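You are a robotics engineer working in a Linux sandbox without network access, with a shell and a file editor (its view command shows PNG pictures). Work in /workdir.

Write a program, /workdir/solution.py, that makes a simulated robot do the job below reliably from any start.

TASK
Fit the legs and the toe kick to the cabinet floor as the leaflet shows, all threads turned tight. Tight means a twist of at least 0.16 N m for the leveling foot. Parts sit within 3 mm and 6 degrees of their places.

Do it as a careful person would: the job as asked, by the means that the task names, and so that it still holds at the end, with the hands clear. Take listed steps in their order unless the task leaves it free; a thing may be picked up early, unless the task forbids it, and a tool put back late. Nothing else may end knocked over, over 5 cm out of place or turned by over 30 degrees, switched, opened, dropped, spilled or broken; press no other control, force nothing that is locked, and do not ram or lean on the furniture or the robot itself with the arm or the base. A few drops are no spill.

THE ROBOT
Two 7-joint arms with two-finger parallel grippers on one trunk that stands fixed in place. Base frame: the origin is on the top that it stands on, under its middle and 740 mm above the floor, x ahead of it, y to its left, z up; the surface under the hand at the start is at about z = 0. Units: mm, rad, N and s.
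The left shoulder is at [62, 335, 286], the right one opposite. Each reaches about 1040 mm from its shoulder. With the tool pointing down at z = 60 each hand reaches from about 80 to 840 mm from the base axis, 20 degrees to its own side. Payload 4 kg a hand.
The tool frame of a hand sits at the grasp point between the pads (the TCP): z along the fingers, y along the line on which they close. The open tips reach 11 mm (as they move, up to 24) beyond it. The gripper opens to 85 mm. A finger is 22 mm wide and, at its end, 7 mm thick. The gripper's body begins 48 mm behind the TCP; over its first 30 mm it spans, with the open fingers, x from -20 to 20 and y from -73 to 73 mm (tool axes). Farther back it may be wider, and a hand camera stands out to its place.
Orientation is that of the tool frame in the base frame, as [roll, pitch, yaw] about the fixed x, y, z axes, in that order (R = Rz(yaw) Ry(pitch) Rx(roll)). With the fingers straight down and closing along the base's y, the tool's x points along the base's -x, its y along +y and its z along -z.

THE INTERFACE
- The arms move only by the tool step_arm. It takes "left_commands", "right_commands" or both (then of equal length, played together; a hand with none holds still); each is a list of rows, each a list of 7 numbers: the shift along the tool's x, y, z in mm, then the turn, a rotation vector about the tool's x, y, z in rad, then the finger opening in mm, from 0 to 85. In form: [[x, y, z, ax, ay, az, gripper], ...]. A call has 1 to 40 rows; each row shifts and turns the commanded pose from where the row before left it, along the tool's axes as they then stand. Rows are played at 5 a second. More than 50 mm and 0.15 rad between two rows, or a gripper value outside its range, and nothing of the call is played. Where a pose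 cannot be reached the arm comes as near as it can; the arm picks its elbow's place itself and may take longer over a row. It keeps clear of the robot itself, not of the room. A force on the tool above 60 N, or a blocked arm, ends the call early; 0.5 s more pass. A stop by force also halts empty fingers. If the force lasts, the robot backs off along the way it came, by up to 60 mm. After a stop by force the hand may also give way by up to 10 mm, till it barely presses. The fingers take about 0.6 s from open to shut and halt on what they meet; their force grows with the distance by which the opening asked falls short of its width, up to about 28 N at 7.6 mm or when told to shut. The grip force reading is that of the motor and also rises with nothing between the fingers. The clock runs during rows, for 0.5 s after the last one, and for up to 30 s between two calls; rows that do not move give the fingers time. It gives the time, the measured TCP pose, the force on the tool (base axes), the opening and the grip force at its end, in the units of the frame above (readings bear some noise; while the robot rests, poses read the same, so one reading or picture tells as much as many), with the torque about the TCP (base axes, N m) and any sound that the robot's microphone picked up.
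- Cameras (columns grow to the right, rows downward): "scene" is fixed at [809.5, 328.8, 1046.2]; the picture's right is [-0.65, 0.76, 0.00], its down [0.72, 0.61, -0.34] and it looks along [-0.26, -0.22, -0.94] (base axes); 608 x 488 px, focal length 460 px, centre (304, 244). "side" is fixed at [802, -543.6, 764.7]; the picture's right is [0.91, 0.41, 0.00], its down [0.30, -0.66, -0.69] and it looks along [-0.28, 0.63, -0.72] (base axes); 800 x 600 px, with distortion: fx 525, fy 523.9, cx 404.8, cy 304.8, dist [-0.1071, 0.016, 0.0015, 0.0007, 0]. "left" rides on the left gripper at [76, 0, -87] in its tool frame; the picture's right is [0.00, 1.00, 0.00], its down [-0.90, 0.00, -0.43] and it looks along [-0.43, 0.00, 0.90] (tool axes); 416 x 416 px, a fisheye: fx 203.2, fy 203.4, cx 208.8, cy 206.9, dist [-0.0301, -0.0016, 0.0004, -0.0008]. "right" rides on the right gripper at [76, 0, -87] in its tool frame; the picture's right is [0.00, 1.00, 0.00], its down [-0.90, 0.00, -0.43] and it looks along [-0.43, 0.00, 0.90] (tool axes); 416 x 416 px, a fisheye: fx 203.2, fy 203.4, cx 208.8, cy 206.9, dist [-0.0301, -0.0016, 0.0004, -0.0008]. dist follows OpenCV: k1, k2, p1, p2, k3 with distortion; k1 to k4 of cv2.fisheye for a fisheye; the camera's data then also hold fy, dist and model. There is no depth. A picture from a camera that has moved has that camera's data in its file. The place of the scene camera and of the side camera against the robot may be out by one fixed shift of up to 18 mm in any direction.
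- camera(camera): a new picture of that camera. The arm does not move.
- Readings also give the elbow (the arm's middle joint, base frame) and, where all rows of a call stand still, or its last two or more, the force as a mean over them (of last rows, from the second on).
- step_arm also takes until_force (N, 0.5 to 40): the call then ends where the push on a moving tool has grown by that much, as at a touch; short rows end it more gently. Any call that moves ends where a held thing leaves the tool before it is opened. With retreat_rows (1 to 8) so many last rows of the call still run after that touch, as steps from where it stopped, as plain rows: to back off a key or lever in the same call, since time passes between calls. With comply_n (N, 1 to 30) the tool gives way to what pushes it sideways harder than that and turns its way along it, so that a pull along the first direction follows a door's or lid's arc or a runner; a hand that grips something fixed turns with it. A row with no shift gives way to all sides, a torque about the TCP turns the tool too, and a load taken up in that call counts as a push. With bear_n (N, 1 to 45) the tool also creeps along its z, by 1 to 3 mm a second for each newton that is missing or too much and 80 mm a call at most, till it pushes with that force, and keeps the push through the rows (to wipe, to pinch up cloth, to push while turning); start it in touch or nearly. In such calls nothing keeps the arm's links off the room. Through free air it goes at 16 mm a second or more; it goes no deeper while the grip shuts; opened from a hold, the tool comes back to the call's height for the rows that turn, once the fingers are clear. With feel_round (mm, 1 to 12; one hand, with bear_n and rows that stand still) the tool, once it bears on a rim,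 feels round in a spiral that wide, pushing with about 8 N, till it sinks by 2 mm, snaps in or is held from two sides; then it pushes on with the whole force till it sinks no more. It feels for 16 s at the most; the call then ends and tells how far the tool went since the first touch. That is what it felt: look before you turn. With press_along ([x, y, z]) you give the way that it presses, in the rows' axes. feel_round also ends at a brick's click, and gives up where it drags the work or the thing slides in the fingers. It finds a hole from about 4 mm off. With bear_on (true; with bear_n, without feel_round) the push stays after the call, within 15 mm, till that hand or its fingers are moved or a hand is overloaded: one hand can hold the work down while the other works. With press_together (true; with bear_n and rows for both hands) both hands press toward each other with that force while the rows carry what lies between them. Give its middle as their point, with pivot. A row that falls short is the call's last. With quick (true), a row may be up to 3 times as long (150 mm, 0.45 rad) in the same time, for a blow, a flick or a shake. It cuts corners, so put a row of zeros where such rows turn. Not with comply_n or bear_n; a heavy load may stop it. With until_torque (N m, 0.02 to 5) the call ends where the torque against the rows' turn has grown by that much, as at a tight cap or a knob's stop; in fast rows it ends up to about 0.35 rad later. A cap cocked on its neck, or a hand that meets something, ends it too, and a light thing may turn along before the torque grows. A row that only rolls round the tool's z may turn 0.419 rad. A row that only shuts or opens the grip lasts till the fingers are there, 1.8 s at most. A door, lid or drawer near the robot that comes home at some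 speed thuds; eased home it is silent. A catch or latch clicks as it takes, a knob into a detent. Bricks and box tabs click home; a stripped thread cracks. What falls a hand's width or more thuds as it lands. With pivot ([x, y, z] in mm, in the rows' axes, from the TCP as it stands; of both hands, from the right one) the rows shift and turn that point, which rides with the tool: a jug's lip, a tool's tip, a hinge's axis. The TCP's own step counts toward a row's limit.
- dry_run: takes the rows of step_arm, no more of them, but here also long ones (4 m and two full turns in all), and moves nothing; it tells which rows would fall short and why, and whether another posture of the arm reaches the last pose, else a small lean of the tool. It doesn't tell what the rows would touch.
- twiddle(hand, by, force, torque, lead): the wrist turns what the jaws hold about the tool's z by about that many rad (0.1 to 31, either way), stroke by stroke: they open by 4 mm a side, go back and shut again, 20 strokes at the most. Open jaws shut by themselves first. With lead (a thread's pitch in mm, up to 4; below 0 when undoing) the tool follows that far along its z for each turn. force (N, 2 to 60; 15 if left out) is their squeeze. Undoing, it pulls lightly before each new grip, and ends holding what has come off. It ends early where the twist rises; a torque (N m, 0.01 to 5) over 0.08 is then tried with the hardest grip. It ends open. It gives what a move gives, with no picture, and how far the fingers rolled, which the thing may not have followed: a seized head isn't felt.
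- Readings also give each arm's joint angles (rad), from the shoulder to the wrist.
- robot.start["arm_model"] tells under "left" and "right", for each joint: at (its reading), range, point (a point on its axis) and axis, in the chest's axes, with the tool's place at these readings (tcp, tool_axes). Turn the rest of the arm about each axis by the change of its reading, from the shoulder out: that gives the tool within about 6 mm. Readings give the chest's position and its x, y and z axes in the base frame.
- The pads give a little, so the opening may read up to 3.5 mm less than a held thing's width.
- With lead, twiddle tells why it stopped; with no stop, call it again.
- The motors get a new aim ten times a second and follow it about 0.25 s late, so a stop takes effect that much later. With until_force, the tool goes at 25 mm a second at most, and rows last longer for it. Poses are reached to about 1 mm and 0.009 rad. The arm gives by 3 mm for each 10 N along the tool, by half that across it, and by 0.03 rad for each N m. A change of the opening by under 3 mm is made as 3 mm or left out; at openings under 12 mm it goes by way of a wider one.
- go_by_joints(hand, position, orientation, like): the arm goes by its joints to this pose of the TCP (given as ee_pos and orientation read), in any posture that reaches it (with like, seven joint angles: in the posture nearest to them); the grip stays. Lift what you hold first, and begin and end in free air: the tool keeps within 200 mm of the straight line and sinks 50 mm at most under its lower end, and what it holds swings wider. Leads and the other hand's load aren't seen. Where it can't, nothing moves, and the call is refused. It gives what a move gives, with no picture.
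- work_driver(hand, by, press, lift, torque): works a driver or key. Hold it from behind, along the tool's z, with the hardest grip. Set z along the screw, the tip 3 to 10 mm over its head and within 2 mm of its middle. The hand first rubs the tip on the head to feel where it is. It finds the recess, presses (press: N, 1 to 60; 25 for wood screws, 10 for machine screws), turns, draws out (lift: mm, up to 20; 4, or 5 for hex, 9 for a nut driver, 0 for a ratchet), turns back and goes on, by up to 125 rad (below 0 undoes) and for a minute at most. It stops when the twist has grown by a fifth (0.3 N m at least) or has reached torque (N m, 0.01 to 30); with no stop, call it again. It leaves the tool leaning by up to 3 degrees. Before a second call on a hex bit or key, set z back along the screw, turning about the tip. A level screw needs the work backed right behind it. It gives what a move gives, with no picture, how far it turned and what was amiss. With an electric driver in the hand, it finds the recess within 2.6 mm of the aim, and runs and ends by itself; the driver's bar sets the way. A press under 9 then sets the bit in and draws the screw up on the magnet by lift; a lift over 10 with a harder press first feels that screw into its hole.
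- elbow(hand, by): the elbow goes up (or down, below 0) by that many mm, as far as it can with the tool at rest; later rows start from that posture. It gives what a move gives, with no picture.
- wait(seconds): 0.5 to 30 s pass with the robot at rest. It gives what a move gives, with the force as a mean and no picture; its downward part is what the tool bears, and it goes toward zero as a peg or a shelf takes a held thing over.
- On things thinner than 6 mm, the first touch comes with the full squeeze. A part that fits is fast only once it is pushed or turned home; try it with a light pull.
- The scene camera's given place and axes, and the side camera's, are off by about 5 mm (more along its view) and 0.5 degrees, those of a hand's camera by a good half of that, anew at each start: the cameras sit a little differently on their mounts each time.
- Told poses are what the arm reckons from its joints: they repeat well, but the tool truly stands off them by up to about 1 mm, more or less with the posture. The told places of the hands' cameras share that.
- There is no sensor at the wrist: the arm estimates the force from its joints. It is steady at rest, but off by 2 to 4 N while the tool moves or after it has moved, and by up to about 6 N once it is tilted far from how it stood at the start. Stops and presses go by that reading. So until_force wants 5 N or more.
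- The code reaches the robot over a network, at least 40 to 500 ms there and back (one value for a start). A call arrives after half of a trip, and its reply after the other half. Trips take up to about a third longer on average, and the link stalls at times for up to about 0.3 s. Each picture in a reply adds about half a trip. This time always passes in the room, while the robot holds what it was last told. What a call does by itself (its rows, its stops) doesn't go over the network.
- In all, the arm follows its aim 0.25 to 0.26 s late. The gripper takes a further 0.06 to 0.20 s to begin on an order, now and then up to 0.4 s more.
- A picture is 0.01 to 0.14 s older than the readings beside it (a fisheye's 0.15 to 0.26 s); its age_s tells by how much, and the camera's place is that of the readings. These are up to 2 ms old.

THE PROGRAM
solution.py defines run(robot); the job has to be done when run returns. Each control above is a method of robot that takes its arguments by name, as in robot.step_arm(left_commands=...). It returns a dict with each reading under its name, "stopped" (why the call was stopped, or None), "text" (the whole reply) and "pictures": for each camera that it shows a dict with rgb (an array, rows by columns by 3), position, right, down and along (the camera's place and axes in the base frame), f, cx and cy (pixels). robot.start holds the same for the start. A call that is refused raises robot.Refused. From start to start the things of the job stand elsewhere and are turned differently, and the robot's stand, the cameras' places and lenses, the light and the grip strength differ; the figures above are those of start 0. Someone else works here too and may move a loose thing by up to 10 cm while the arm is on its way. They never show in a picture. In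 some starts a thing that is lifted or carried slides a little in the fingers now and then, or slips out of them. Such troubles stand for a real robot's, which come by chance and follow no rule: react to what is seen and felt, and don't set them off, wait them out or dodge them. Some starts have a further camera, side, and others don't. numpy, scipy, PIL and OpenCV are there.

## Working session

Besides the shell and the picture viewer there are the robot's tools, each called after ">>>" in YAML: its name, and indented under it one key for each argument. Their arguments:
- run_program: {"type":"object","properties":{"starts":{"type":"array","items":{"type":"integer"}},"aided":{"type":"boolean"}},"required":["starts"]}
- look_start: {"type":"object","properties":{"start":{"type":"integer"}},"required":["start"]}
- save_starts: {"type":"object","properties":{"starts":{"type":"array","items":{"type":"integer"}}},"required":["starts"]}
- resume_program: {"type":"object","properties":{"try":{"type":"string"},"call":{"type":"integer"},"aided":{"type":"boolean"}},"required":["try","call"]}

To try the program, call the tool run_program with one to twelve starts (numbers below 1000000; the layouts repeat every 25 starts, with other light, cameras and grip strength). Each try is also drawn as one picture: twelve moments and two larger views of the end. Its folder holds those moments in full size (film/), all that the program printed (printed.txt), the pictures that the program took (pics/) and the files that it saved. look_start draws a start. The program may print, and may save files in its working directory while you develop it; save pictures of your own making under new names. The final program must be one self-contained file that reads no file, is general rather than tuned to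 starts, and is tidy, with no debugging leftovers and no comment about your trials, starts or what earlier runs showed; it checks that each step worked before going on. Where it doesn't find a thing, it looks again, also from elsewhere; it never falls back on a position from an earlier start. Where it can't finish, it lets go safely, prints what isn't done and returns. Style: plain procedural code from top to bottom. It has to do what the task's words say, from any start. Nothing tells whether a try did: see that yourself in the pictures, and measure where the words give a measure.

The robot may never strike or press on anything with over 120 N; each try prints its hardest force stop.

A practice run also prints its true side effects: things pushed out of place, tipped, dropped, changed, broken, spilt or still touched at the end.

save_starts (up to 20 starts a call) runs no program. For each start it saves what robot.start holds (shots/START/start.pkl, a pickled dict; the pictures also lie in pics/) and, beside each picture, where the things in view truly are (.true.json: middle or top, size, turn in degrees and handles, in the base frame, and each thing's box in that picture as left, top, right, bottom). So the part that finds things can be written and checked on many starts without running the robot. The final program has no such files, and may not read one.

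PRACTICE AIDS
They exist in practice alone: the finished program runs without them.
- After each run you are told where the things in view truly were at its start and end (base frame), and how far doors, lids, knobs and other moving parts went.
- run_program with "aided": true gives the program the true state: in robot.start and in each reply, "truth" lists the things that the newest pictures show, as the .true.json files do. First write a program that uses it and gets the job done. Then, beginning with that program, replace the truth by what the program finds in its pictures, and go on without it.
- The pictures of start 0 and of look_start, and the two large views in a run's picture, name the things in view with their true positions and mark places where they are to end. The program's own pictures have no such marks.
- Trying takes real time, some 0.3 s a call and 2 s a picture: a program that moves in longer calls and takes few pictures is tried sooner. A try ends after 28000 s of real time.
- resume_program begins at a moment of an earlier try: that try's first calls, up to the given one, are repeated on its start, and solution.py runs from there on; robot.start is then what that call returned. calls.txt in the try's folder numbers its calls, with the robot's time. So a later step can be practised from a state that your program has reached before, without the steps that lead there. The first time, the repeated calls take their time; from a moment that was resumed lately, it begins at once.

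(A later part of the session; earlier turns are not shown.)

```bash
cd /workdir; cat src/f_plans.py src/g_looks.py
```

```text
# ---------------------------------------------------------------- planning

APPROACH = 60           # the straight last stretch to a grip, and the first one away from it
ABOVE_ALL = 150         # no part of the job stands as high as this
PARKING = (480, 420, 290)       # where the left hand waits; the right one mirrors it
LEANS = (0, 10, 20, 30, 45, 60, 75, 90, 105, 120, 135)
# Ways to grip: the point between the pads, the width there, the camera's headings round the part,
# and how far the finger tips may reach past that point (the farther, the firmer).
HOLDS = {"tube": [((0, 0, 74), 32, range(0, 360, 15), (17, 12, 7, 3))],
         "foot": [((0, 0, 35), 47.5, range(15, 360, 30), (9, 4.5, 2)),
                  ((0, 0, 13), 19, range(0, 360, 15), (9, 5))],
         "ring": [((0, 0, 10), 41, (0, 180), (7, 4)), ((7.5, 0, 10), 56, (90, 270), (6.5, 4))],
         "board": [((0, 0, 67), 12, (90, 270), (19,))]}
RESTING_TILTS = {"tube": [[0], [90]], "ring": [[0], [90]], "foot": [[0], [61, 90], [180]], "board": []}
# How far above its seat a part first meets what takes it.
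TRAVEL_IN = {"tube": 22, "ring": 68, "foot": 16, "board": 100}


def shifted(poses, shift):
    poses = np.array(poses)
    poses[..., :3, 3] += shift
    return poses


def backed(poses, distance):
    """Tool poses drawn back along the fingers."""
    return shifted(poses, -distance * poses[..., :3, 2])


def obstacles(job, hand, *left_out):
    other = HANDS[1 - HANDS.index(hand)]
    return ([thing for thing in job["things"] if not any(thing is out for out in left_out)]
            + [{"kind": "gripper", "pose": tool_pose(job, other)}])


def room(tool, opening, things, load=None):
    """How near the gripper, and the part that it holds, come to the table or a thing; 30 at most."""
    points = gripper_shape(int(opening))["points"]
    if load is not None:
        points = np.vstack([points, apply(load["held"], SHAPES[load["kind"]]["edges"][::3, 0])])
    points = apply(tool, points)
    least = min(30, points[:, 2].min())
    for thing in things:
        shape = SHAPES[thing["kind"]]
        near = np.linalg.norm(points - apply(thing["pose"], shape["middle"]), axis=1) < shape["radius"] + 30
        if near.any():
            least = min(least, distance_to(shape, thing["pose"], points[near]).min())
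    return least


def raised(arm, pose, height):
    """The pose lifted towards a height, as far as the arm gets with ease."""
    poses = np.array([shifted(pose, Z * up) for up in np.linspace(0, max(0, height - pose[2, 3]), 8)])
    return poses[max([0, *np.nonzero(np.isfinite(strain(arm, poses)))[0]])]


def routes(job, hand, goal, opening, load=None):
    """Free ways to a goal: the poses between which the arm goes by its joints, high enough for it."""
    arm, start, things = job["arms"][hand], tool_pose(job, hand), obstacles(job, hand, load)
    hangs = 30 if load is None else SHAPES[load["kind"]]["radius"] * (2 if load["kind"] != "board" else 0.6)
    heights = [ABOVE_ALL + hangs + extra for extra in (0, 40, -30, 90)]
    if np.linalg.norm((goal - start)[:2, 3]) < 130:
        heights = [0, max(start[2, 3], goal[2, 3]) + 30] + heights
    hub = pointing_down((480, SIDE[hand] * 250, 240))
    for between, height in itertools.product(([], [hub]), heights):
        corners = [raised(arm, pose, height) for pose in [start, *between, goal]]
        joints = posture(arm, np.array(corners))
        joints[0] += joints_of(job, hand) - posture(arm, start)
        swept = (forward(arm, angles) for first, last in zip(joints, joints[1:])
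                 for angles in np.linspace(first, last, int(np.abs(last - first).max() / 0.07) + 2))
        if (all(room(pose, opening, things, load) > 15 for pose in swept)
                and all(room(pose, opening, things, load) > min(5, room(end, opening, things, load) - 1)
                        for end, corner in ((start, corners[0]), (goal, corners[-1]))
                        for pose in line(end, corner, 20))):
            yield corners


def viewpoints(job, hand, place, taken, part=None):
    """Tool poses from which the camera sees a place, best first, and not as the taken views do."""
    arm, things, start = job["arms"][hand], obstacles(job, hand), tool_pose(job, hand)
    options = list(itertools.product(range(0, 360, 20), (-30, -15, 0, 15, 30, 45), (115, 170)))
    poses = np.array([pointing_down(place, heading, lean) @ frame((0, 0, -distance))
                      for heading, lean, distance in options])
    eyes = poses[:, :3, :3] @ np.array([76, 0, -87]) + poses[:, :3, 3]
    costs = (strain(arm, poses) + [abs(lean + 10) / 40 + distance / 150 for _, lean, distance in options]
             + np.linalg.norm(poses[:, :3, :3] - start[:3, :3], axis=(1, 2)) / 4)
    for view in taken:
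        costs += np.clip(unit(eyes - place) @ unit(view["camera"][:3, 3] - place) - 0.8, 0, 1) * 20
    screens = [(SHAPES[thing["kind"]], thing["pose"]) for thing in things
               if thing is not part or thing["kind"] == "board"]
    for index in np.argsort(costs)[:np.isfinite(costs).sum()]:
        if room(poses[index], 85, things) > 20 and all(
                entry_of_rays(shape, pose, eyes[index], place[None])[0] > 0.95 for shape, pose in screens):
            yield poses[index]


@functools.lru_cache(maxsize=None)
def grips_of(kind):
    """All grips on a kind of part: the tool in the part's frame, the width, and a cost."""
    grips = []
    for rank, (point, width, headings, depths) in enumerate(HOLDS[kind]):
        for heading, depth, lean in itertools.product(headings, depths, {*LEANS, *(-a for a in LEANS)}):
            end_on = max(0, 1 - abs(lean - 25) / 22) if kind == "tube" else 0
            grips.append((pointing_down(point, heading, lean) @ frame((0, 0, depth - finger_tip(width))),
                          width, 0.6 * (1 - depth / depths[0]) + 1.5 * end_on + rank))
    return [np.array(column) for column in zip(*grips)]


def hover_over(tools, kind):
    """From where the camera sees both the held part and the place that takes it."""
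    aside = 30 + 70 * tools[..., 2:3, 0].clip(0)        # a lean brings the camera over the part
    return shifted(tools, Z * (TRAVEL_IN[kind] + 35) - aside * unit(tools[..., :3, 0] * (1, 1, 0)))


def lean_cost(tools, most):
    leans = np.degrees(np.arccos(np.clip(-tools[..., 2, 2], -1, 1)))
    return np.where(leans < most, leans / 45 + (leans / 45) ** 2, np.inf)


def reach_cost(job, hand, *tools):
    """The most strain in poses that the hand takes in turn, which keep off where the other one waits."""
    waiting = np.multiply(PARKING, (1, -SIDE[hand], 1))
    return np.where(np.linalg.norm((tools[0][..., :3, 3] - waiting)[..., :2], axis=-1) > 170,
                    np.max([strain(job["arms"][hand], poses) for poses in tools], axis=0), np.inf)


def free_opening(tool, width, part, things, margin):
    """The widest fitting opening with which the fingers can come to a grip and leave it, or None.

    With the part in them they have to pass straight up or down, with this margin.
    """
    if room(tool, width, things) < 1.4 or any(room(shifted(tool, Z * up), width, things) < margin
                                              for up in (20, 45, 75)):
        return None
    for opening in (width + 24, width + 12):
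        if all(room(backed(tool, back), opening, things) > 1.4 + back / 15
               and room(backed(tool, back), opening, [part]) > 1 for back in (0, 15, 35, APPROACH)):
            return opening
    return None


def plans(job, part, goals, start=None):
    """Ways to bring a part from its place, or a start, to one of the goals, best first.

    A goal is a pose and the cost of going on from there, which is nothing for a seat.
    """
    kind, things, options = part["kind"], others(job, part), []
    start = part["pose"] if start is None else start
    ends, end_costs = np.array([pose for pose, _ in goals]), np.array([cost for _, cost in goals])
    steep = np.isfinite(lean_cost(start @ grips_of(kind)[0], 62))
    grips, widths, grip_costs = (column[steep] for column in grips_of(kind))
    takes, puts = start @ grips, ends[None] @ grips[:, None]
    put_costs = end_costs + 1.5 * lean_cost(puts, np.where(end_costs > 0, 62, 52))
    for hand in HANDS:
        costs = (grip_costs + lean_cost(takes, 62) + max(0, -SIDE[hand] * start[1, 3]) / 80
                 + reach_cost(job, hand, takes, backed(takes, APPROACH), shifted(takes, Z * 80)))
        pairs = np.nonzero(np.isfinite(costs[:, None] + put_costs))
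        totals = costs[pairs[0]] + put_costs[pairs] + reach_cost(
            job, hand, puts[pairs], backed(puts[pairs], APPROACH), hover_over(puts[pairs], kind))
        options += [(total, hand, grip, end) for total, grip, end in zip(totals, *pairs) if total < np.inf]
    openings = {}
    for cost, hand, grip, end in sorted(options):
        take, put, width = takes[grip], puts[grip, end], widths[grip]
        if grip not in openings:
            openings[grip] = free_opening(take, width, dict(part, pose=start), things, 1.4)
        release = openings[grip] and free_opening(put, width, dict(part, pose=ends[end]), things,
                                                  9 if end_costs[end] else 2.5)
        if release:
            yield {"hand": hand, "grip": grips[grip], "width": width, "opening": openings[grip],
                   "release": release, "goal": ends[end], "cost": cost}


def seat_of(job, kind, socket):
    """Where a part belongs. A foot's seat is where it stands in the bore, before it is turned."""
    floor = job["floor"]["pose"]
    if kind == "board":
        return floor @ frame((115.3, 0, PANEL_TOP))
    return floor @ frame((*SOCKETS[socket], {"tube": PANEL_TOP, "ring": SOCKET_TOP, "foot": 92}[kind]))


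def seat_goals(job, kind, socket):
    turns = {"tube": range(0, 360, 90), "foot": range(0, 360, 15)}.get(kind, [0])
    return [(seat_of(job, kind, socket) @ turned(Z, angle), 0) for angle in turns]


def rest_goals(job, part, tilts, onward):
    """Free places to set a part down with such tilts, from which it can go on to an onward goal."""
    kind, goals, roll = part["kind"], [], np.degrees(np.arctan2(*part["pose"][2, :2]))
    places = [apply(job["floor"]["pose"], (x, 0, PANEL_TOP)) for x in (0, -70, 70)]
    if any(tilts):
        places += [(x, y, 0) for x in (440, 500, 560, 620) for y in range(-510, 511, 60)]
    for place, heading, tilt in itertools.product(places, range(0, 360, 30), tilts):
        pose = resting(kind, place, place[2], heading, tilt, roll)
        points = apply(pose, SHAPES[kind]["edges"][:, 0])
        if all(distance_to(SHAPES[thing["kind"]], thing["pose"], points).min() > 12
               for thing in others(job, part) if not (place[2] and thing is job["floor"])):
            goals += [(pose, 0.1 + plan["cost"] + 0.6 * (not place[2]))
                      for plan in itertools.islice(plans(job, part, onward, pose), 1)]
    return goals


def stages(job, part, socket):
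    """Goals for a part: its seat, and then rests upright, lying and upside down, each a step farther."""
    goals = onward = seat_goals(job, part["kind"], socket)
    yield goals
    for tilts in RESTING_TILTS[part["kind"]]:
        onward = onward + sorted(goals, key=lambda goal: goal[1])[:36] * (goals is not onward)
        goals = rest_goals(job, part, tilts, onward)
        yield goals


# ---------------------------------------------------------------- getting about and looking

NEEDED = {"tube": 4, "ring": 2, "foot": 4, "board": 1}
# Place and heading of the left hand for the pictures of the table; the right one mirrors them.
SURVEY = [(590, 480, 270, 90), (380, 430, 230, 100), (440, 290, 270, 90), (620, 290, 270, 90),
          (590, 120, 270, 90), (400, 130, 270, 90), (350, -10, 270, 90), (540, -20, 270, 90),
          (390, 210, 270, -90), (560, 440, 270, -90)]
# The same, from the floor's middle, for the pictures that tell how the camera sits.
FLOOR_VIEWS = [(0, 100, 190, -90), (0, -10, 130, -90), (-60, 0, 130, 0), (0, 10, 130, 90), (-80, 60, 200, 0)]


def others(job, *left_out):
    return [thing for thing in job["things"] if not any(thing is out for out in left_out)]


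def middle_of(part):
    return apply(part["pose"], SHAPES[part["kind"]]["middle"])


def loose(job, kind):
    return [part for part in job["things"] if part["kind"] == kind and "socket" not in part]


def missing_kinds(job):
    return [kind for kind, count in NEEDED.items() if sum(t["kind"] == kind for t in job["things"]) < count]


def look(job, hand):
    picture = job["robot"].camera(camera=hand)["pictures"][hand]
    view = view_of(picture, hand, tool_pose(job, hand), job["last"][hand + "_grip_width"])
    return develop(job, view) if hand in job["wood"] else view


def set_fingers(job, hand, opening):
    return play(job, hand, [tool_pose(job, hand)], opening)


def travel(job, hand, goal, opening=None, load=None):
    """Takes the tool to a goal on a free way. Returns why it failed, or None."""
    opening = job["opening"][hand] if opening is None else opening
    widest = job["last"][hand + "_grip_width"] if load else max(opening, job["opening"][hand])
    stop = "no free way"
    for refusals in range(3):
        corners = next(itertools.islice(routes(job, hand, goal, widest, load), refusals, None), None)
        if corners is None:
            break
        stop = None
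        if corners[0][2, 3] > tool_pose(job, hand)[2, 3] + 3:
            stop = move(job, hand, corners[0], opening)
        elif opening != job["opening"][hand]:
            stop = set_fingers(job, hand, opening)
        for corner in corners[1:]:
            stop = stop or swing_to(job, hand, corner)
        if corners[-1][2, 3] > goal[2, 3] + 1:
            stop = stop or move(job, hand, goal)
        if not (stop or "").startswith("refused"):
            break
    if not stop and np.linalg.norm((tool_pose(job, hand) - goal)[:3, 3]) > 8:
        stop = "fell short"
    return stop


def park(job, hand):
    """Takes the hand up and to its own side, out of the other's way."""
    goal = pointing_down(np.multiply(PARKING, (1, SIDE[hand], 1)))
    if np.abs(tool_pose(job, hand) - goal).max() > 10 and travel(job, hand, goal, 85):
        move(job, hand, raised(job["arms"][hand], tool_pose(job, hand), PARKING[2]))
        swing_to(job, hand, goal)


def work_with(job, hand):
    park(job, HANDS[1 - HANDS.index(hand)])


def tour(job, hand, stations, origin=(0, 0, 0), load=None):
    """Pictures from a list of places and headings, as far as the hand gets to them."""
    poses = [pointing_down(np.add(origin, (x, SIDE[hand] * y, z)), SIDE[hand] * heading)
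             for x, y, z, heading in stations]
    return [look(job, hand) for pose in poses
            if np.isfinite(strain(job["arms"][hand], pose)) and not travel(job, hand, pose, load=load)]


def look_at(job, hand, place, views, part=None):
    """Adds to the views one of the place from a new side."""
    for pose in itertools.islice(viewpoints(job, hand, np.array(place), views, part), 3):
        if not travel(job, hand, pose):
            return views + [look(job, hand)]
    return views


def shift_floor(job, pose):
    """Gives the floor a new pose; what is fitted to it goes along."""
    change = frame(pose[:3, 3] * (1, 1, 0)) @ turned(Z, yaw_of(pose)) @ inverse(job["floor"]["pose"])
    for thing in job["things"]:
        if thing is job["floor"] or "socket" in thing:
            thing["pose"] = change @ thing["pose"]


def check_floor(job, views):
    """Updates the floor's pose from close views. False if it is not where it was."""
    pose, matched = fit("sockets", job["floor"]["pose"], views, (3, 3, 0.01, 0.01, 0.01, 1),
                        others(job, job["floor"]), reaches=(7, 5, 3, 2.5, 2.5))
    if matched > 0.35:
        shift_floor(job, pose)
    return matched > 0.35


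def find_floor(job, views):
    pose, quality = find_big("floor", views, others(job, job["floor"]))
    if quality > 0.5:
        shift_floor(job, pose)
    return quality > 0.5


def follow_floor(job, hand, view, load=None):
    """Checks the floor in a close view. If it is not there, finds it anew and returns False."""
    if check_floor(job, [view]):
        return True
    find_floor(job, tour(job, hand, SURVEY[2:9], load=load) or [view])
    return False


def find_parts(job, views, cells):
    """Adds the missing parts that the views show over these cells of the table, and returns them."""
    added = []
    for group, key, radius in ((["board"], "orange", 200), (["tube", "ring", "foot"], "dark", 35)):
        for place in lumps(views, job["things"], cells, key, radius) if set(group) & {*missing_kinds(job)} else []:
            kinds = [kind for kind in missing_kinds(job) if kind in group]
            if kinds and all(np.linalg.norm(middle_of(part) - place) > 25 for part in added):
                part = identify(place, kinds, views, job["things"])
                if part and part["purity"] > 0.3 and (part["matched"] > 0.3 or key == "orange"):
                    added.append(part)
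                    job["things"].append(part)
    return added


def calibrate_cameras(job, views):
    """Measures the cameras' colours and how they sit. False if the floor is not to be seen."""
    for hand in HANDS:
        job["wood"][hand] = wood_colour([view for view in views if view["hand"] == hand])
    if not find_floor(job, [develop(job, view) for view in views]):
        return False
    for hand in HANDS[::-1]:
        work_with(job, hand)
        close = tour(job, hand, FLOOR_VIEWS, job["floor"]["pose"][:3, 3])
        own = close + [develop(job, view) for view in views if view["hand"] == hand]
        mount = job["mounts"][hand]
        if calibrate(job, hand, job["floor"]["pose"], own)[1] < 0.45:
            job["mounts"][hand] = mount
            return False
    return True


def survey(job):
    """Looks over the whole table and finds everything anew that is not fitted."""
    views, aside = [], job["random"].uniform(-30, 30, 3) * job["calibrated"]
    for hand in HANDS:
        work_with(job, hand)
        views += tour(job, hand, SURVEY, aside)
    if len(views) < 6:
        return
    job["calibrated"] = job["calibrated"] or calibrate_cameras(job, views)
    job["things"] = [thing for thing in job["things"]
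                     if thing["kind"] in ("arm base", "floor") or "socket" in thing]
    if not find_floor(job, [develop(job, view) for view in views]):
        return
    for kind in ("rack", "stand", "leaflet"):
        pose, quality = find_big(kind, views, job["things"])
        if quality > 0.4:
            job["things"].append({"kind": kind, "pose": pose})
    find_parts(job, views, TABLE)


def search_near(job, hand, part, views=()):
    """Forgets where a part was, and looks for it round that place."""
    job["things"], place, views = others(job, part), middle_of(part), list(views)
    for _ in range(4 - len(views)):
        views = look_at(job, hand, (*place[:2], 70), views)
    first = np.clip((place[:2] - TABLE[0, 0]) // CELL - 40, 0, None).astype(int)
    cells = TABLE[first[0]:first[0] + 81, first[1]:first[1] + 81]
    for found in find_parts(job, views, cells) if views and cells.size else []:
        found["failures"] = part.get("failures", 0)
        if np.linalg.norm((middle_of(found) - place)[:2]) < 25 and found["kind"] != "board":
            found["seen by"] = hand


def inspect(job, hand, part):
    """Measures a loose part from close by, or finds where it has gone."""
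    work_with(job, hand)
    views = []
    for mark in (MARKS[part["kind"]] * 2)[:2]:
        views = look_at(job, hand, apply(part["pose"], mark), views, part)
    pose, matched = refine(part["kind"], part["pose"], views, others(job, part)) if views else (None, 0)
    if matched > (0.45 if part["kind"] == "board" else 0.6):
        part["pose"], part["seen by"] = pose, hand
    else:
        search_near(job, hand, part, views)
```

```bash
cd /workdir; cat src/h_job.py
```

```text
# ---------------------------------------------------------------- handling the parts

def settle(job, hand, goal):
    """A straight move that is corrected till the tool stands where it should."""
    for _ in range(3):
        stop = move(job, hand, goal, step=15)
        if stop or np.linalg.norm((tool_pose(job, hand) - goal)[:3, 3]) < 0.5:
            return stop
    return None


def holds(job, plan):
    return abs(job["last"][plan["hand"] + "_grip_width"] - plan["width"] + 0.5) < 4


def loaded(job, hand):
    """Whether the fingers are shut on anything."""
    return job["opening"][hand] == 0 and job["last"][hand + "_grip_width"] > 4


def pose_in_hand(job, hand, part):
    part["pose"] = tool_pose(job, hand) @ part["held"]
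    return part["pose"]


def let_go(job, hand, opening):
    set_fingers(job, hand, opening)
    return move(job, hand, backed(tool_pose(job, hand), APPROACH), step=15)


def take(job, part, plan):
    """Grips a part and lifts it. False if the hand does not hold it afterwards."""
    hand, kind = plan["hand"], part["kind"]
    if travel(job, hand, backed(part["pose"] @ plan["grip"], APPROACH), plan["opening"]):
        return False
    slack = (1.5, 1.5, 0.3, 0.05, 0.05, 0.3) if kind == "board" else (1.5, 1.5, 0.3, 0.5, 0.5, 2)
    pose, matched = fit(kind, part["pose"], [look(job, hand)], slack, others(job, part))
    if matched < 0.35:
        return False
    tool = pose @ plan["grip"]
    if move(job, hand, backed(tool, 35), step=15) or move(job, hand, tool, step=4, until_force=12):
        move(job, hand, backed(tool, APPROACH), step=15)
        return False
    if np.linalg.norm((tool_pose(job, hand) - tool)[:3, 3]) > 1:
        move(job, hand, tool)
    miss = (inverse(tool) @ tool_pose(job, hand))[:3, 3]
    part["held"] = frame(-miss * (1, 0, 1)) @ inverse(plan["grip"])      # the pads centre it
    set_fingers(job, hand, 0)
    if not holds(job, plan):
        let_go(job, hand, plan["opening"])
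        return False
    move(job, hand, shifted(tool, Z * 80), step=12)
    pose_in_hand(job, hand, part)
    return holds(job, plan)


def measure_in_hand(job, hand, part, view):
    """Updates how the part sits between the fingers; it may have slid down in them."""
    between_pads, expected = view["tool"] @ frame((0, 0, 10)), pose_in_hand(job, hand, part)
    close, wide = ((1.5, 0.7, 1.5, 0.7, 1.5, 3), (4, 4, 3, 2.5, 2.5)), ((5, 0.7, 8, 0.7, 10, 5), (14, 8, 5, 3, 2.5))
    tries = []
    ways = [view["tool"][:3, 2]] + [-Z] * int(view["tool"][2, 2] > -0.98)
    for drop, way, (slack, reaches) in [(0, Z, close), (0, Z, wide)] + [
            (drop, way, search) for drop, search in ((5, close), (10, close), (12, wide)) for way in ways]:
        pose, matched = refine(part["kind"], shifted(expected, way * drop), [view], others(job, part),
                               slack, between_pads, reaches)
        tries.append((matched + 0.06 * (not tries), pose))
        if matched > 0.78:
            break
    matched, pose = max(tries, key=lambda tried: tried[0])
    if matched > 0.45:
        part["held"] = inverse(view["tool"]) @ pose
    return pose_in_hand(job, hand, part)


def fitted(job, kind, socket):
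    return next((part for part in job["things"] if part["kind"] == kind and part.get("socket") == socket), None)


def sight_target(job, part, plan, goal):
    """Carries the part over its goal (floor's frame) and measures both. False if that fails."""
    hand = plan["hand"]
    for _ in range(2):
        hover = hover_over(job["floor"]["pose"] @ goal @ inverse(part["held"]), part["kind"])
        stop = travel(job, hand, hover, load=part)
        pose_in_hand(job, hand, part)
        if stop or not holds(job, plan):
            return None
        view = look(job, hand)
        if part["kind"] != "board":
            measure_in_hand(job, hand, part, view)
        if follow_floor(job, hand, view, part):
            return view
    return None


def lower(job, hand, part, pose, step, force):
    """Lowers the held part towards a pose, till it touches. Returns how far short of it it stays."""
    move(job, hand, pose @ inverse(part["held"]), step=step, until_force=force)
    return pose_in_hand(job, hand, part)[2, 3] - pose[2, 3]


def feel_in(job, hand, width):
    tool = tool_pose(job, hand)
    return play(job, hand, [tool] * 10, bear_n=10, feel_round=width, press_along=(-tool[2, :3]).tolist())


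def push_in(job, hand, part, mouth, seat):
    """Leads the held part into the mouth of its place and on. Returns how far over its seat it ends."""
    if settle(job, hand, shifted(mouth, Z * 5) @ inverse(part["held"])):
        return np.inf
    if lower(job, hand, part, shifted(mouth, -Z * 9), 2, 6) > 3.5:
        feel_in(job, hand, 3)
    if pose_in_hand(job, hand, part)[2, 3] < mouth[2, 3] - 2.5:
        felt = (part["pose"] - mouth)[:3, 3] * (0.5, 0.5, 0)
        for _ in range(3):
            if part["pose"][2, 3] > seat[2, 3] + 12:
                lower(job, hand, part, shifted(seat, felt + Z * 9), 4, 9)
            if lower(job, hand, part, shifted(seat, felt - Z * 2), 2, 8) < 4 or part["kind"] == "foot":
                break
    return part["pose"][2, 3] - seat[2, 3]


def insert(job, part, plan, socket):
    """Fits the held tube, ring or foot and lets go. If it fails, the hand may still hold the part."""
    hand, kind = plan["hand"], part["kind"]
    goal = inverse(job["floor"]["pose"]) @ plan["goal"]
    for twist in (0, 0, 3, -3):
        view = sight_target(job, part, plan, goal)
        if view is None:
            return False
        seat = job["floor"]["pose"] @ goal
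        if kind != "ring":
            period = 90 if kind == "tube" else 1
            seat = seat @ turned(Z, period * round(yaw_of(inverse(seat) @ part["pose"]) / period))
        seat = seat @ turned(Z, twist)
        mouth = shifted(seat, Z * TRAVEL_IN[kind])
        if kind != "tube":
            tube = fitted(job, "tube", socket)
            tube["pose"], matched = fit("tube", tube["pose"], [view], (0.5, 0.5, 0.3, 1.5, 1.5, 0.01),
                                        others(job, tube), frame(apply(tube["pose"], (0, 0, 11))),
                                        (7, 5, 3, 2.5, 2.5))
            if matched < 0.4 and not tube.get("rechecked"):
                tube["doubted"] = True
                return False
            mouth[:2, 3] = apply(tube["pose"], (0, 0, TUBE_LENGTH))[:2]
            seat[:2, 3] = apply(tube["pose"], (0, 0, seat[2, 3] - PANEL_TOP))[:2]
        height = push_in(job, hand, part, mouth, seat)
        if not holds(job, plan):
            return False
        if height < (3 if kind == "tube" else TRAVEL_IN[kind] - 7):     # a pull would draw the tube out
            part["pose"], part["socket"] = seat, socket
            let_go(job, hand, plan["release"])
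            return True
        move(job, hand, shifted(tool_pose(job, hand), Z * (mouth[2, 3] + 25 - part["pose"][2, 3])), step=6)
    return False


def in_seat(job, part, socket):
    kind = part["kind"]
    offset = inverse(seat_of(job, kind, socket)) @ shifted(part["pose"], Z * THREAD * part.get("tight", 0))
    return (np.linalg.norm(apply(offset, MARKS[kind]) - MARKS[kind], axis=1).max() < 3.5
            and tilt_of(offset) < 5 and (kind != "ring" or abs(yaw_of(offset)) < 6))


def confirm(job, hand, part, views=()):
    """Whether a fitted part is seen in its seat; looks from elsewhere in doubt."""
    kind, views = part["kind"], list(views)
    for count in (1, 2, 3):
        if len(views) < count:
            views = look_at(job, hand, apply(part["pose"], MARKS[kind][count % len(MARKS[kind])]), views, part)
        if len(views) < len(MARKS[kind]):
            continue
        check_floor(job, views)
        slack = (1.5, 1.5, 1, 0.5, 0.2, 2) if kind == "board" else (1.5, 1.5, 3, 1.5, 1.5, 4)
        pose, matched = fit(kind, part["pose"], views, slack, others(job, part), reaches=(7, 5, 3, 2.5, 2.5))
        if matched > 0.4:
            part["pose"] = pose
            if in_seat(job, part, part["socket"]):
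                return True
    return False


def set_down(job, part, plan, goal):
    """Lowers the held part onto what is under the goal, or under the hand if it cannot get there."""
    hand = plan["hand"]
    above = shifted(goal, Z * 70) @ inverse(part["held"])
    if travel(job, hand, above, load=part) or move(job, hand, shifted(above, -Z * 40), step=15):
        goal = shifted(pose_in_hand(job, hand, part), -Z * part["pose"][2, 3])
    if loaded(job, hand):
        lower(job, hand, part, shifted(goal, -Z * 10), 3, 7)
    let_go(job, hand, plan["opening"])


def lay_down(job, part, plan):
    """Sets the held part down at the plan's goal. If it fails, the hand may still hold the part."""
    hand = plan["hand"]
    stop = travel(job, hand, shifted(plan["goal"], Z * 70) @ inverse(part["held"]), load=part)
    pose_in_hand(job, hand, part)
    if stop or not holds(job, plan):
        return False
    measure_in_hand(job, hand, part, look(job, hand))
    if lower(job, hand, part, shifted(plan["goal"], -Z * 10), 4, 7) > 20:
        move(job, hand, shifted(tool_pose(job, hand), Z * 60), step=12)
        return False
    let_go(job, hand, plan["release"])
    return True


def tighten(job, foot):
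    """Screws a foot that stands in its bore in, and notes whether it ends tight and at its depth."""
    tools = np.array([pointing_down(foot["pose"][:3, 3] + (0, 0, 46), heading) for heading in range(0, 360, 15)])
    costs = {hand: strain(job["arms"][hand], backed(tools, APPROACH))
             + np.abs(posture(job["arms"][hand], tools)[:, 6]) / 10 for hand in HANDS}
    hand = min(HANDS, key=lambda hand: costs[hand].min() - 0.3 * (hand == foot["seen by"]))
    work_with(job, hand)
    tool = tools[costs[hand].argmin()]
    if travel(job, hand, backed(tool, APPROACH), 70):
        return
    view = look(job, hand)
    if not follow_floor(job, hand, view):
        return
    foot["pose"], matched = refine("foot", foot["pose"], [view], others(job, foot), (3, 3, 1, 1, 1, 12))
    if matched < 0.4:
        foot["doubted"] = True
        return
    tool[:3, 3] = apply(foot["pose"], (0, 0, 35)) + (0, 0, 11)
    if move(job, hand, backed(tool, 25), step=15) or move(job, hand, tool, step=4, until_force=12):
        move(job, hand, backed(tool, APPROACH), step=15)
        return
    settle(job, hand, tool)
    for _ in range(3):
        job["last"] = job["robot"].twiddle(hand=hand, by=25, force=20, torque=0.25, lead=4)
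        tight = "rose to the torque" in job["last"]["text"]
        if tight or job["last"]["stopped"]:
            break
    foot["pose"] = shifted(foot["pose"], Z * (tool_pose(job, hand) - tool)[2, 3])
    let_go(job, hand, 70)
    foot["tight"] = tight
    foot["tight"] = tight and confirm(job, hand, foot, [look(job, hand)])


def slots_of(job):
    return np.array([apply(fitted(job, "ring", socket)["pose"], SLOT) for socket in (0, 1)])


def stand_board(job, board, plan):
    """Stands the held board on the panel before the rings, which levels it, and measures it there
    against the ring that the camera sees. Returns that ring's socket, or None."""
    hand, front = plan["hand"], seat_of(job, "board", 0) @ frame((12, 0, 0))
    for height in (pose_in_hand(job, hand, board)[2, 3] - PANEL_TOP, 30):
        if move(job, hand, shifted(front, Z * height) @ inverse(board["held"]), step=12):
            return None
    if lower(job, hand, board, shifted(front, -Z * 12), 2, 6) > 35 or not holds(job, plan):
        return None
    view = look(job, hand)
    level = frame((*board["pose"][:2, 3], PANEL_TOP)) @ turned(Z, yaw_of(board["pose"]))
    level = fit("board", level, [view], (0.7, 0.01, 0.5, 0.05, 0.1, 0.3), others(job, board),
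                level @ frame((0, 0, 70)))[0]
    tries = [fit("hooks", level @ frame((0, along, 0)), [view], (0.01, 3, 0.01, 0.01, 0.01, 0.01),
                 others(job, board) + [{"kind": "slab", "pose": level}], level)
             for along in (0, -5, 5, -10, 10)]
    board["pose"] = tries[np.argmax([matched for _, matched in tries] + 0.1 * np.eye(len(tries))[0])][0]
    board["held"] = inverse(view["tool"]) @ board["pose"]
    socket = np.linalg.norm(slots_of(job) - view["camera"][:3, 3], axis=1).argmin()
    ring = fitted(job, "ring", socket)
    pose, matched = fit("ring", ring["pose"], [view], (1, 1, 0.1, 0.1, 0.1, 1), others(job, ring))
    if matched > 0.3:
        shift_floor(job, shifted(job["floor"]["pose"], apply(pose, SLOT) - slots_of(job)[socket]))
    return socket


def hang_board(job, board, plan):
    """Hooks the held board into the rings and lets go. If it fails, the hand may still hold it."""
    hand = plan["hand"]
    if sight_target(job, board, plan, inverse(job["floor"]["pose"]) @ plan["goal"]) is None:
        return False
    for twist in (0, 0.3, -0.3, 0.6, -0.6, 0):
        socket = stand_board(job, board, plan)
        if socket is None:
            break
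        slots = slots_of(job)
        along = slots[0] - slots[1]
        heading = np.degrees(np.arctan2(-along[0], along[1]))
        tongue = (-13.7, np.linalg.norm(along) / 2 * (1 - 2 * socket), 0)
        seat = frame((*slots[socket, :2], PANEL_TOP)) @ turned(Z, heading + twist) @ frame(np.negative(tongue))
        move(job, hand, shifted(tool_pose(job, hand), Z * (TONGUE + 7)), step=8)
        drawn_out = seat @ frame((1.5, 0, 0))       # so that the hooks' plates pass the lugs
        if push_in(job, hand, board, shifted(seat @ frame((0.2, 0, 0)), Z * TONGUE), drawn_out) < 3:
            move(job, hand, shifted(tool_pose(job, hand), (seat - board["pose"])[:3, 3] * (1, 1, 0)))
            board["pose"], board["socket"] = seat, 0
            let_go(job, hand, plan["release"])
            return True
        move(job, hand, shifted(seat, Z * 32) @ inverse(board["held"]), step=5)
    if holds(job, plan):
        move(job, hand, seat_of(job, "board", 0) @ frame((12, 0, 32)) @ inverse(board["held"]), step=12)
        move(job, hand, shifted(tool_pose(job, hand), Z * 110), step=15)
    return False


# ---------------------------------------------------------------- the job

def choose(job, kind, socket):
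    """The loose part that is best taken next, its plan, and whether that plan ends in the seat.

    A part that lies on the floor panel comes first, as it may be in the way.
    """
    astray = [part for part in loose(job, kind) if top_below([job["floor"]], middle_of(part))]
    for parts in (astray, [part for part in loose(job, kind) if not top_below([job["floor"]], middle_of(part))]):
        for stage, goal_lists in enumerate(zip(*(stages(job, part, socket) for part in parts))):
            options = []
            for part, goals in zip(parts, goal_lists):
                failures = part.get("failures", 0)
                ways = list(itertools.islice(plans(job, part, goals), 1 + 6 * (failures // 2))) if goals else []
                if ways:
                    options.append((ways[-1]["cost"] + failures - 0.7 * ("seen by" in part), part, ways[-1]))
            if options:
                return (*min(options, key=lambda option: option[0])[1:], stage == 0)
    return None, None, False


def fit_part(job, kind, socket):
    """One attempt at bringing a part of this kind to its seat, or nearer to it."""
    if kind in missing_kinds(job):
        survey(job)
    for _ in range(4):
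        part, plan, direct = choose(job, kind, socket)
        if part is None:
            return None if kind in missing_kinds(job) else survey(job)
        if part.get("seen by") == plan["hand"]:
            break
        inspect(job, plan["hand"], part)
    else:
        return None
    hand, origin = plan["hand"], part["pose"]
    work_with(job, hand)
    if kind == "board":
        for ring in (fitted(job, "ring", socket) for socket in (0, 1)):
            confirm(job, hand, ring)
    if take(job, part, plan):
        if not direct:
            if lay_down(job, part, plan):
                return inspect(job, hand, part)
        elif hang_board(job, part, plan) if kind == "board" else insert(job, part, plan, socket):
            if confirm(job, hand, part, [look(job, hand)]):
                return None
            del part["socket"]
    if loaded(job, hand):
        set_down(job, part, plan, origin)
    elif job["opening"][hand] == 0:
        let_go(job, hand, plan["release"])
    part["failures"] = part.get("failures", 0) + 1
    return inspect(job, hand, part)


def recheck(job):
    """Looks again at the fitted parts that are in doubt, and takes note of parts that fell into a seat."""
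    for part in [part for part in job["things"] if part.pop("doubted", False)]:
        hand = "left" if part["pose"][1, 3] > 0 else "right"
        work_with(job, hand)
        part["rechecked"] = confirm(job, hand, part)
        if not part["rechecked"] and "tight" not in part:
            del part["socket"]
            inspect(job, hand, part)
    for kind, count in NEEDED.items():
        for part, socket in itertools.product(loose(job, kind), range(count)):
            if in_seat(job, part, socket) and not fitted(job, kind, socket):
                part["socket"] = socket


def open_steps(job):
    """What is still to do, in the leaflet's order; the socket farthest from the parts comes first."""
    steps = []
    for kind, count in NEEDED.items():
        source = np.mean([middle_of(part) for part in loose(job, kind)] or [np.zeros(3)], axis=0)
        if kind == "foot":
            steps += [("tighten", part["socket"]) for part in job["things"]
                      if part["kind"] == "foot" and "socket" in part and not part.get("tight")]
        steps += sorted([(kind, socket) for socket in range(count) if not fitted(job, kind, socket)],
                        key=lambda step: -np.linalg.norm(seat_of(job, *step)[:3, 3] - source))
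    return steps


def prepare(robot):
    """The job's state after the first survey."""
    floor = {"kind": "floor", "pose": frame((0, 0, -1000))}
    job = {"robot": robot, "last": robot.start, "opening": {hand: 85.0 for hand in HANDS},
           "arms": {hand: arm_of(robot.start, hand) for hand in HANDS}, "floor": floor,
           "mounts": {hand: np.eye(4) for hand in HANDS}, "wood": {}, "calibrated": False,
           "random": np.random.default_rng(0)}
    job["things"] = [floor] + [{"kind": "arm base", "pose": frame(arm["shoulder"] * (1, 1, 0))}
                               for arm in job["arms"].values()]
    for hand in HANDS:
        park(job, hand)
    for _ in range(3):
        if not job["calibrated"]:
            survey(job)
    return job


def run(robot):
    job, attempts = prepare(robot), {}
    while job["calibrated"] and open_steps(job):
        step = kind, socket = open_steps(job)[0]
        attempts[step] = attempts.get(step, 0) + 1
        if attempts[step] > (2 if kind == "board" else 6):
            break
        if kind == "tighten":
            tighten(job, fitted(job, "foot", socket))
        else:
            fit_part(job, kind, socket)
        recheck(job)
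    for hand in HANDS:
        park(job, hand)
    for kind, socket in open_steps(job):
        print("Not done:", kind, socket)
```

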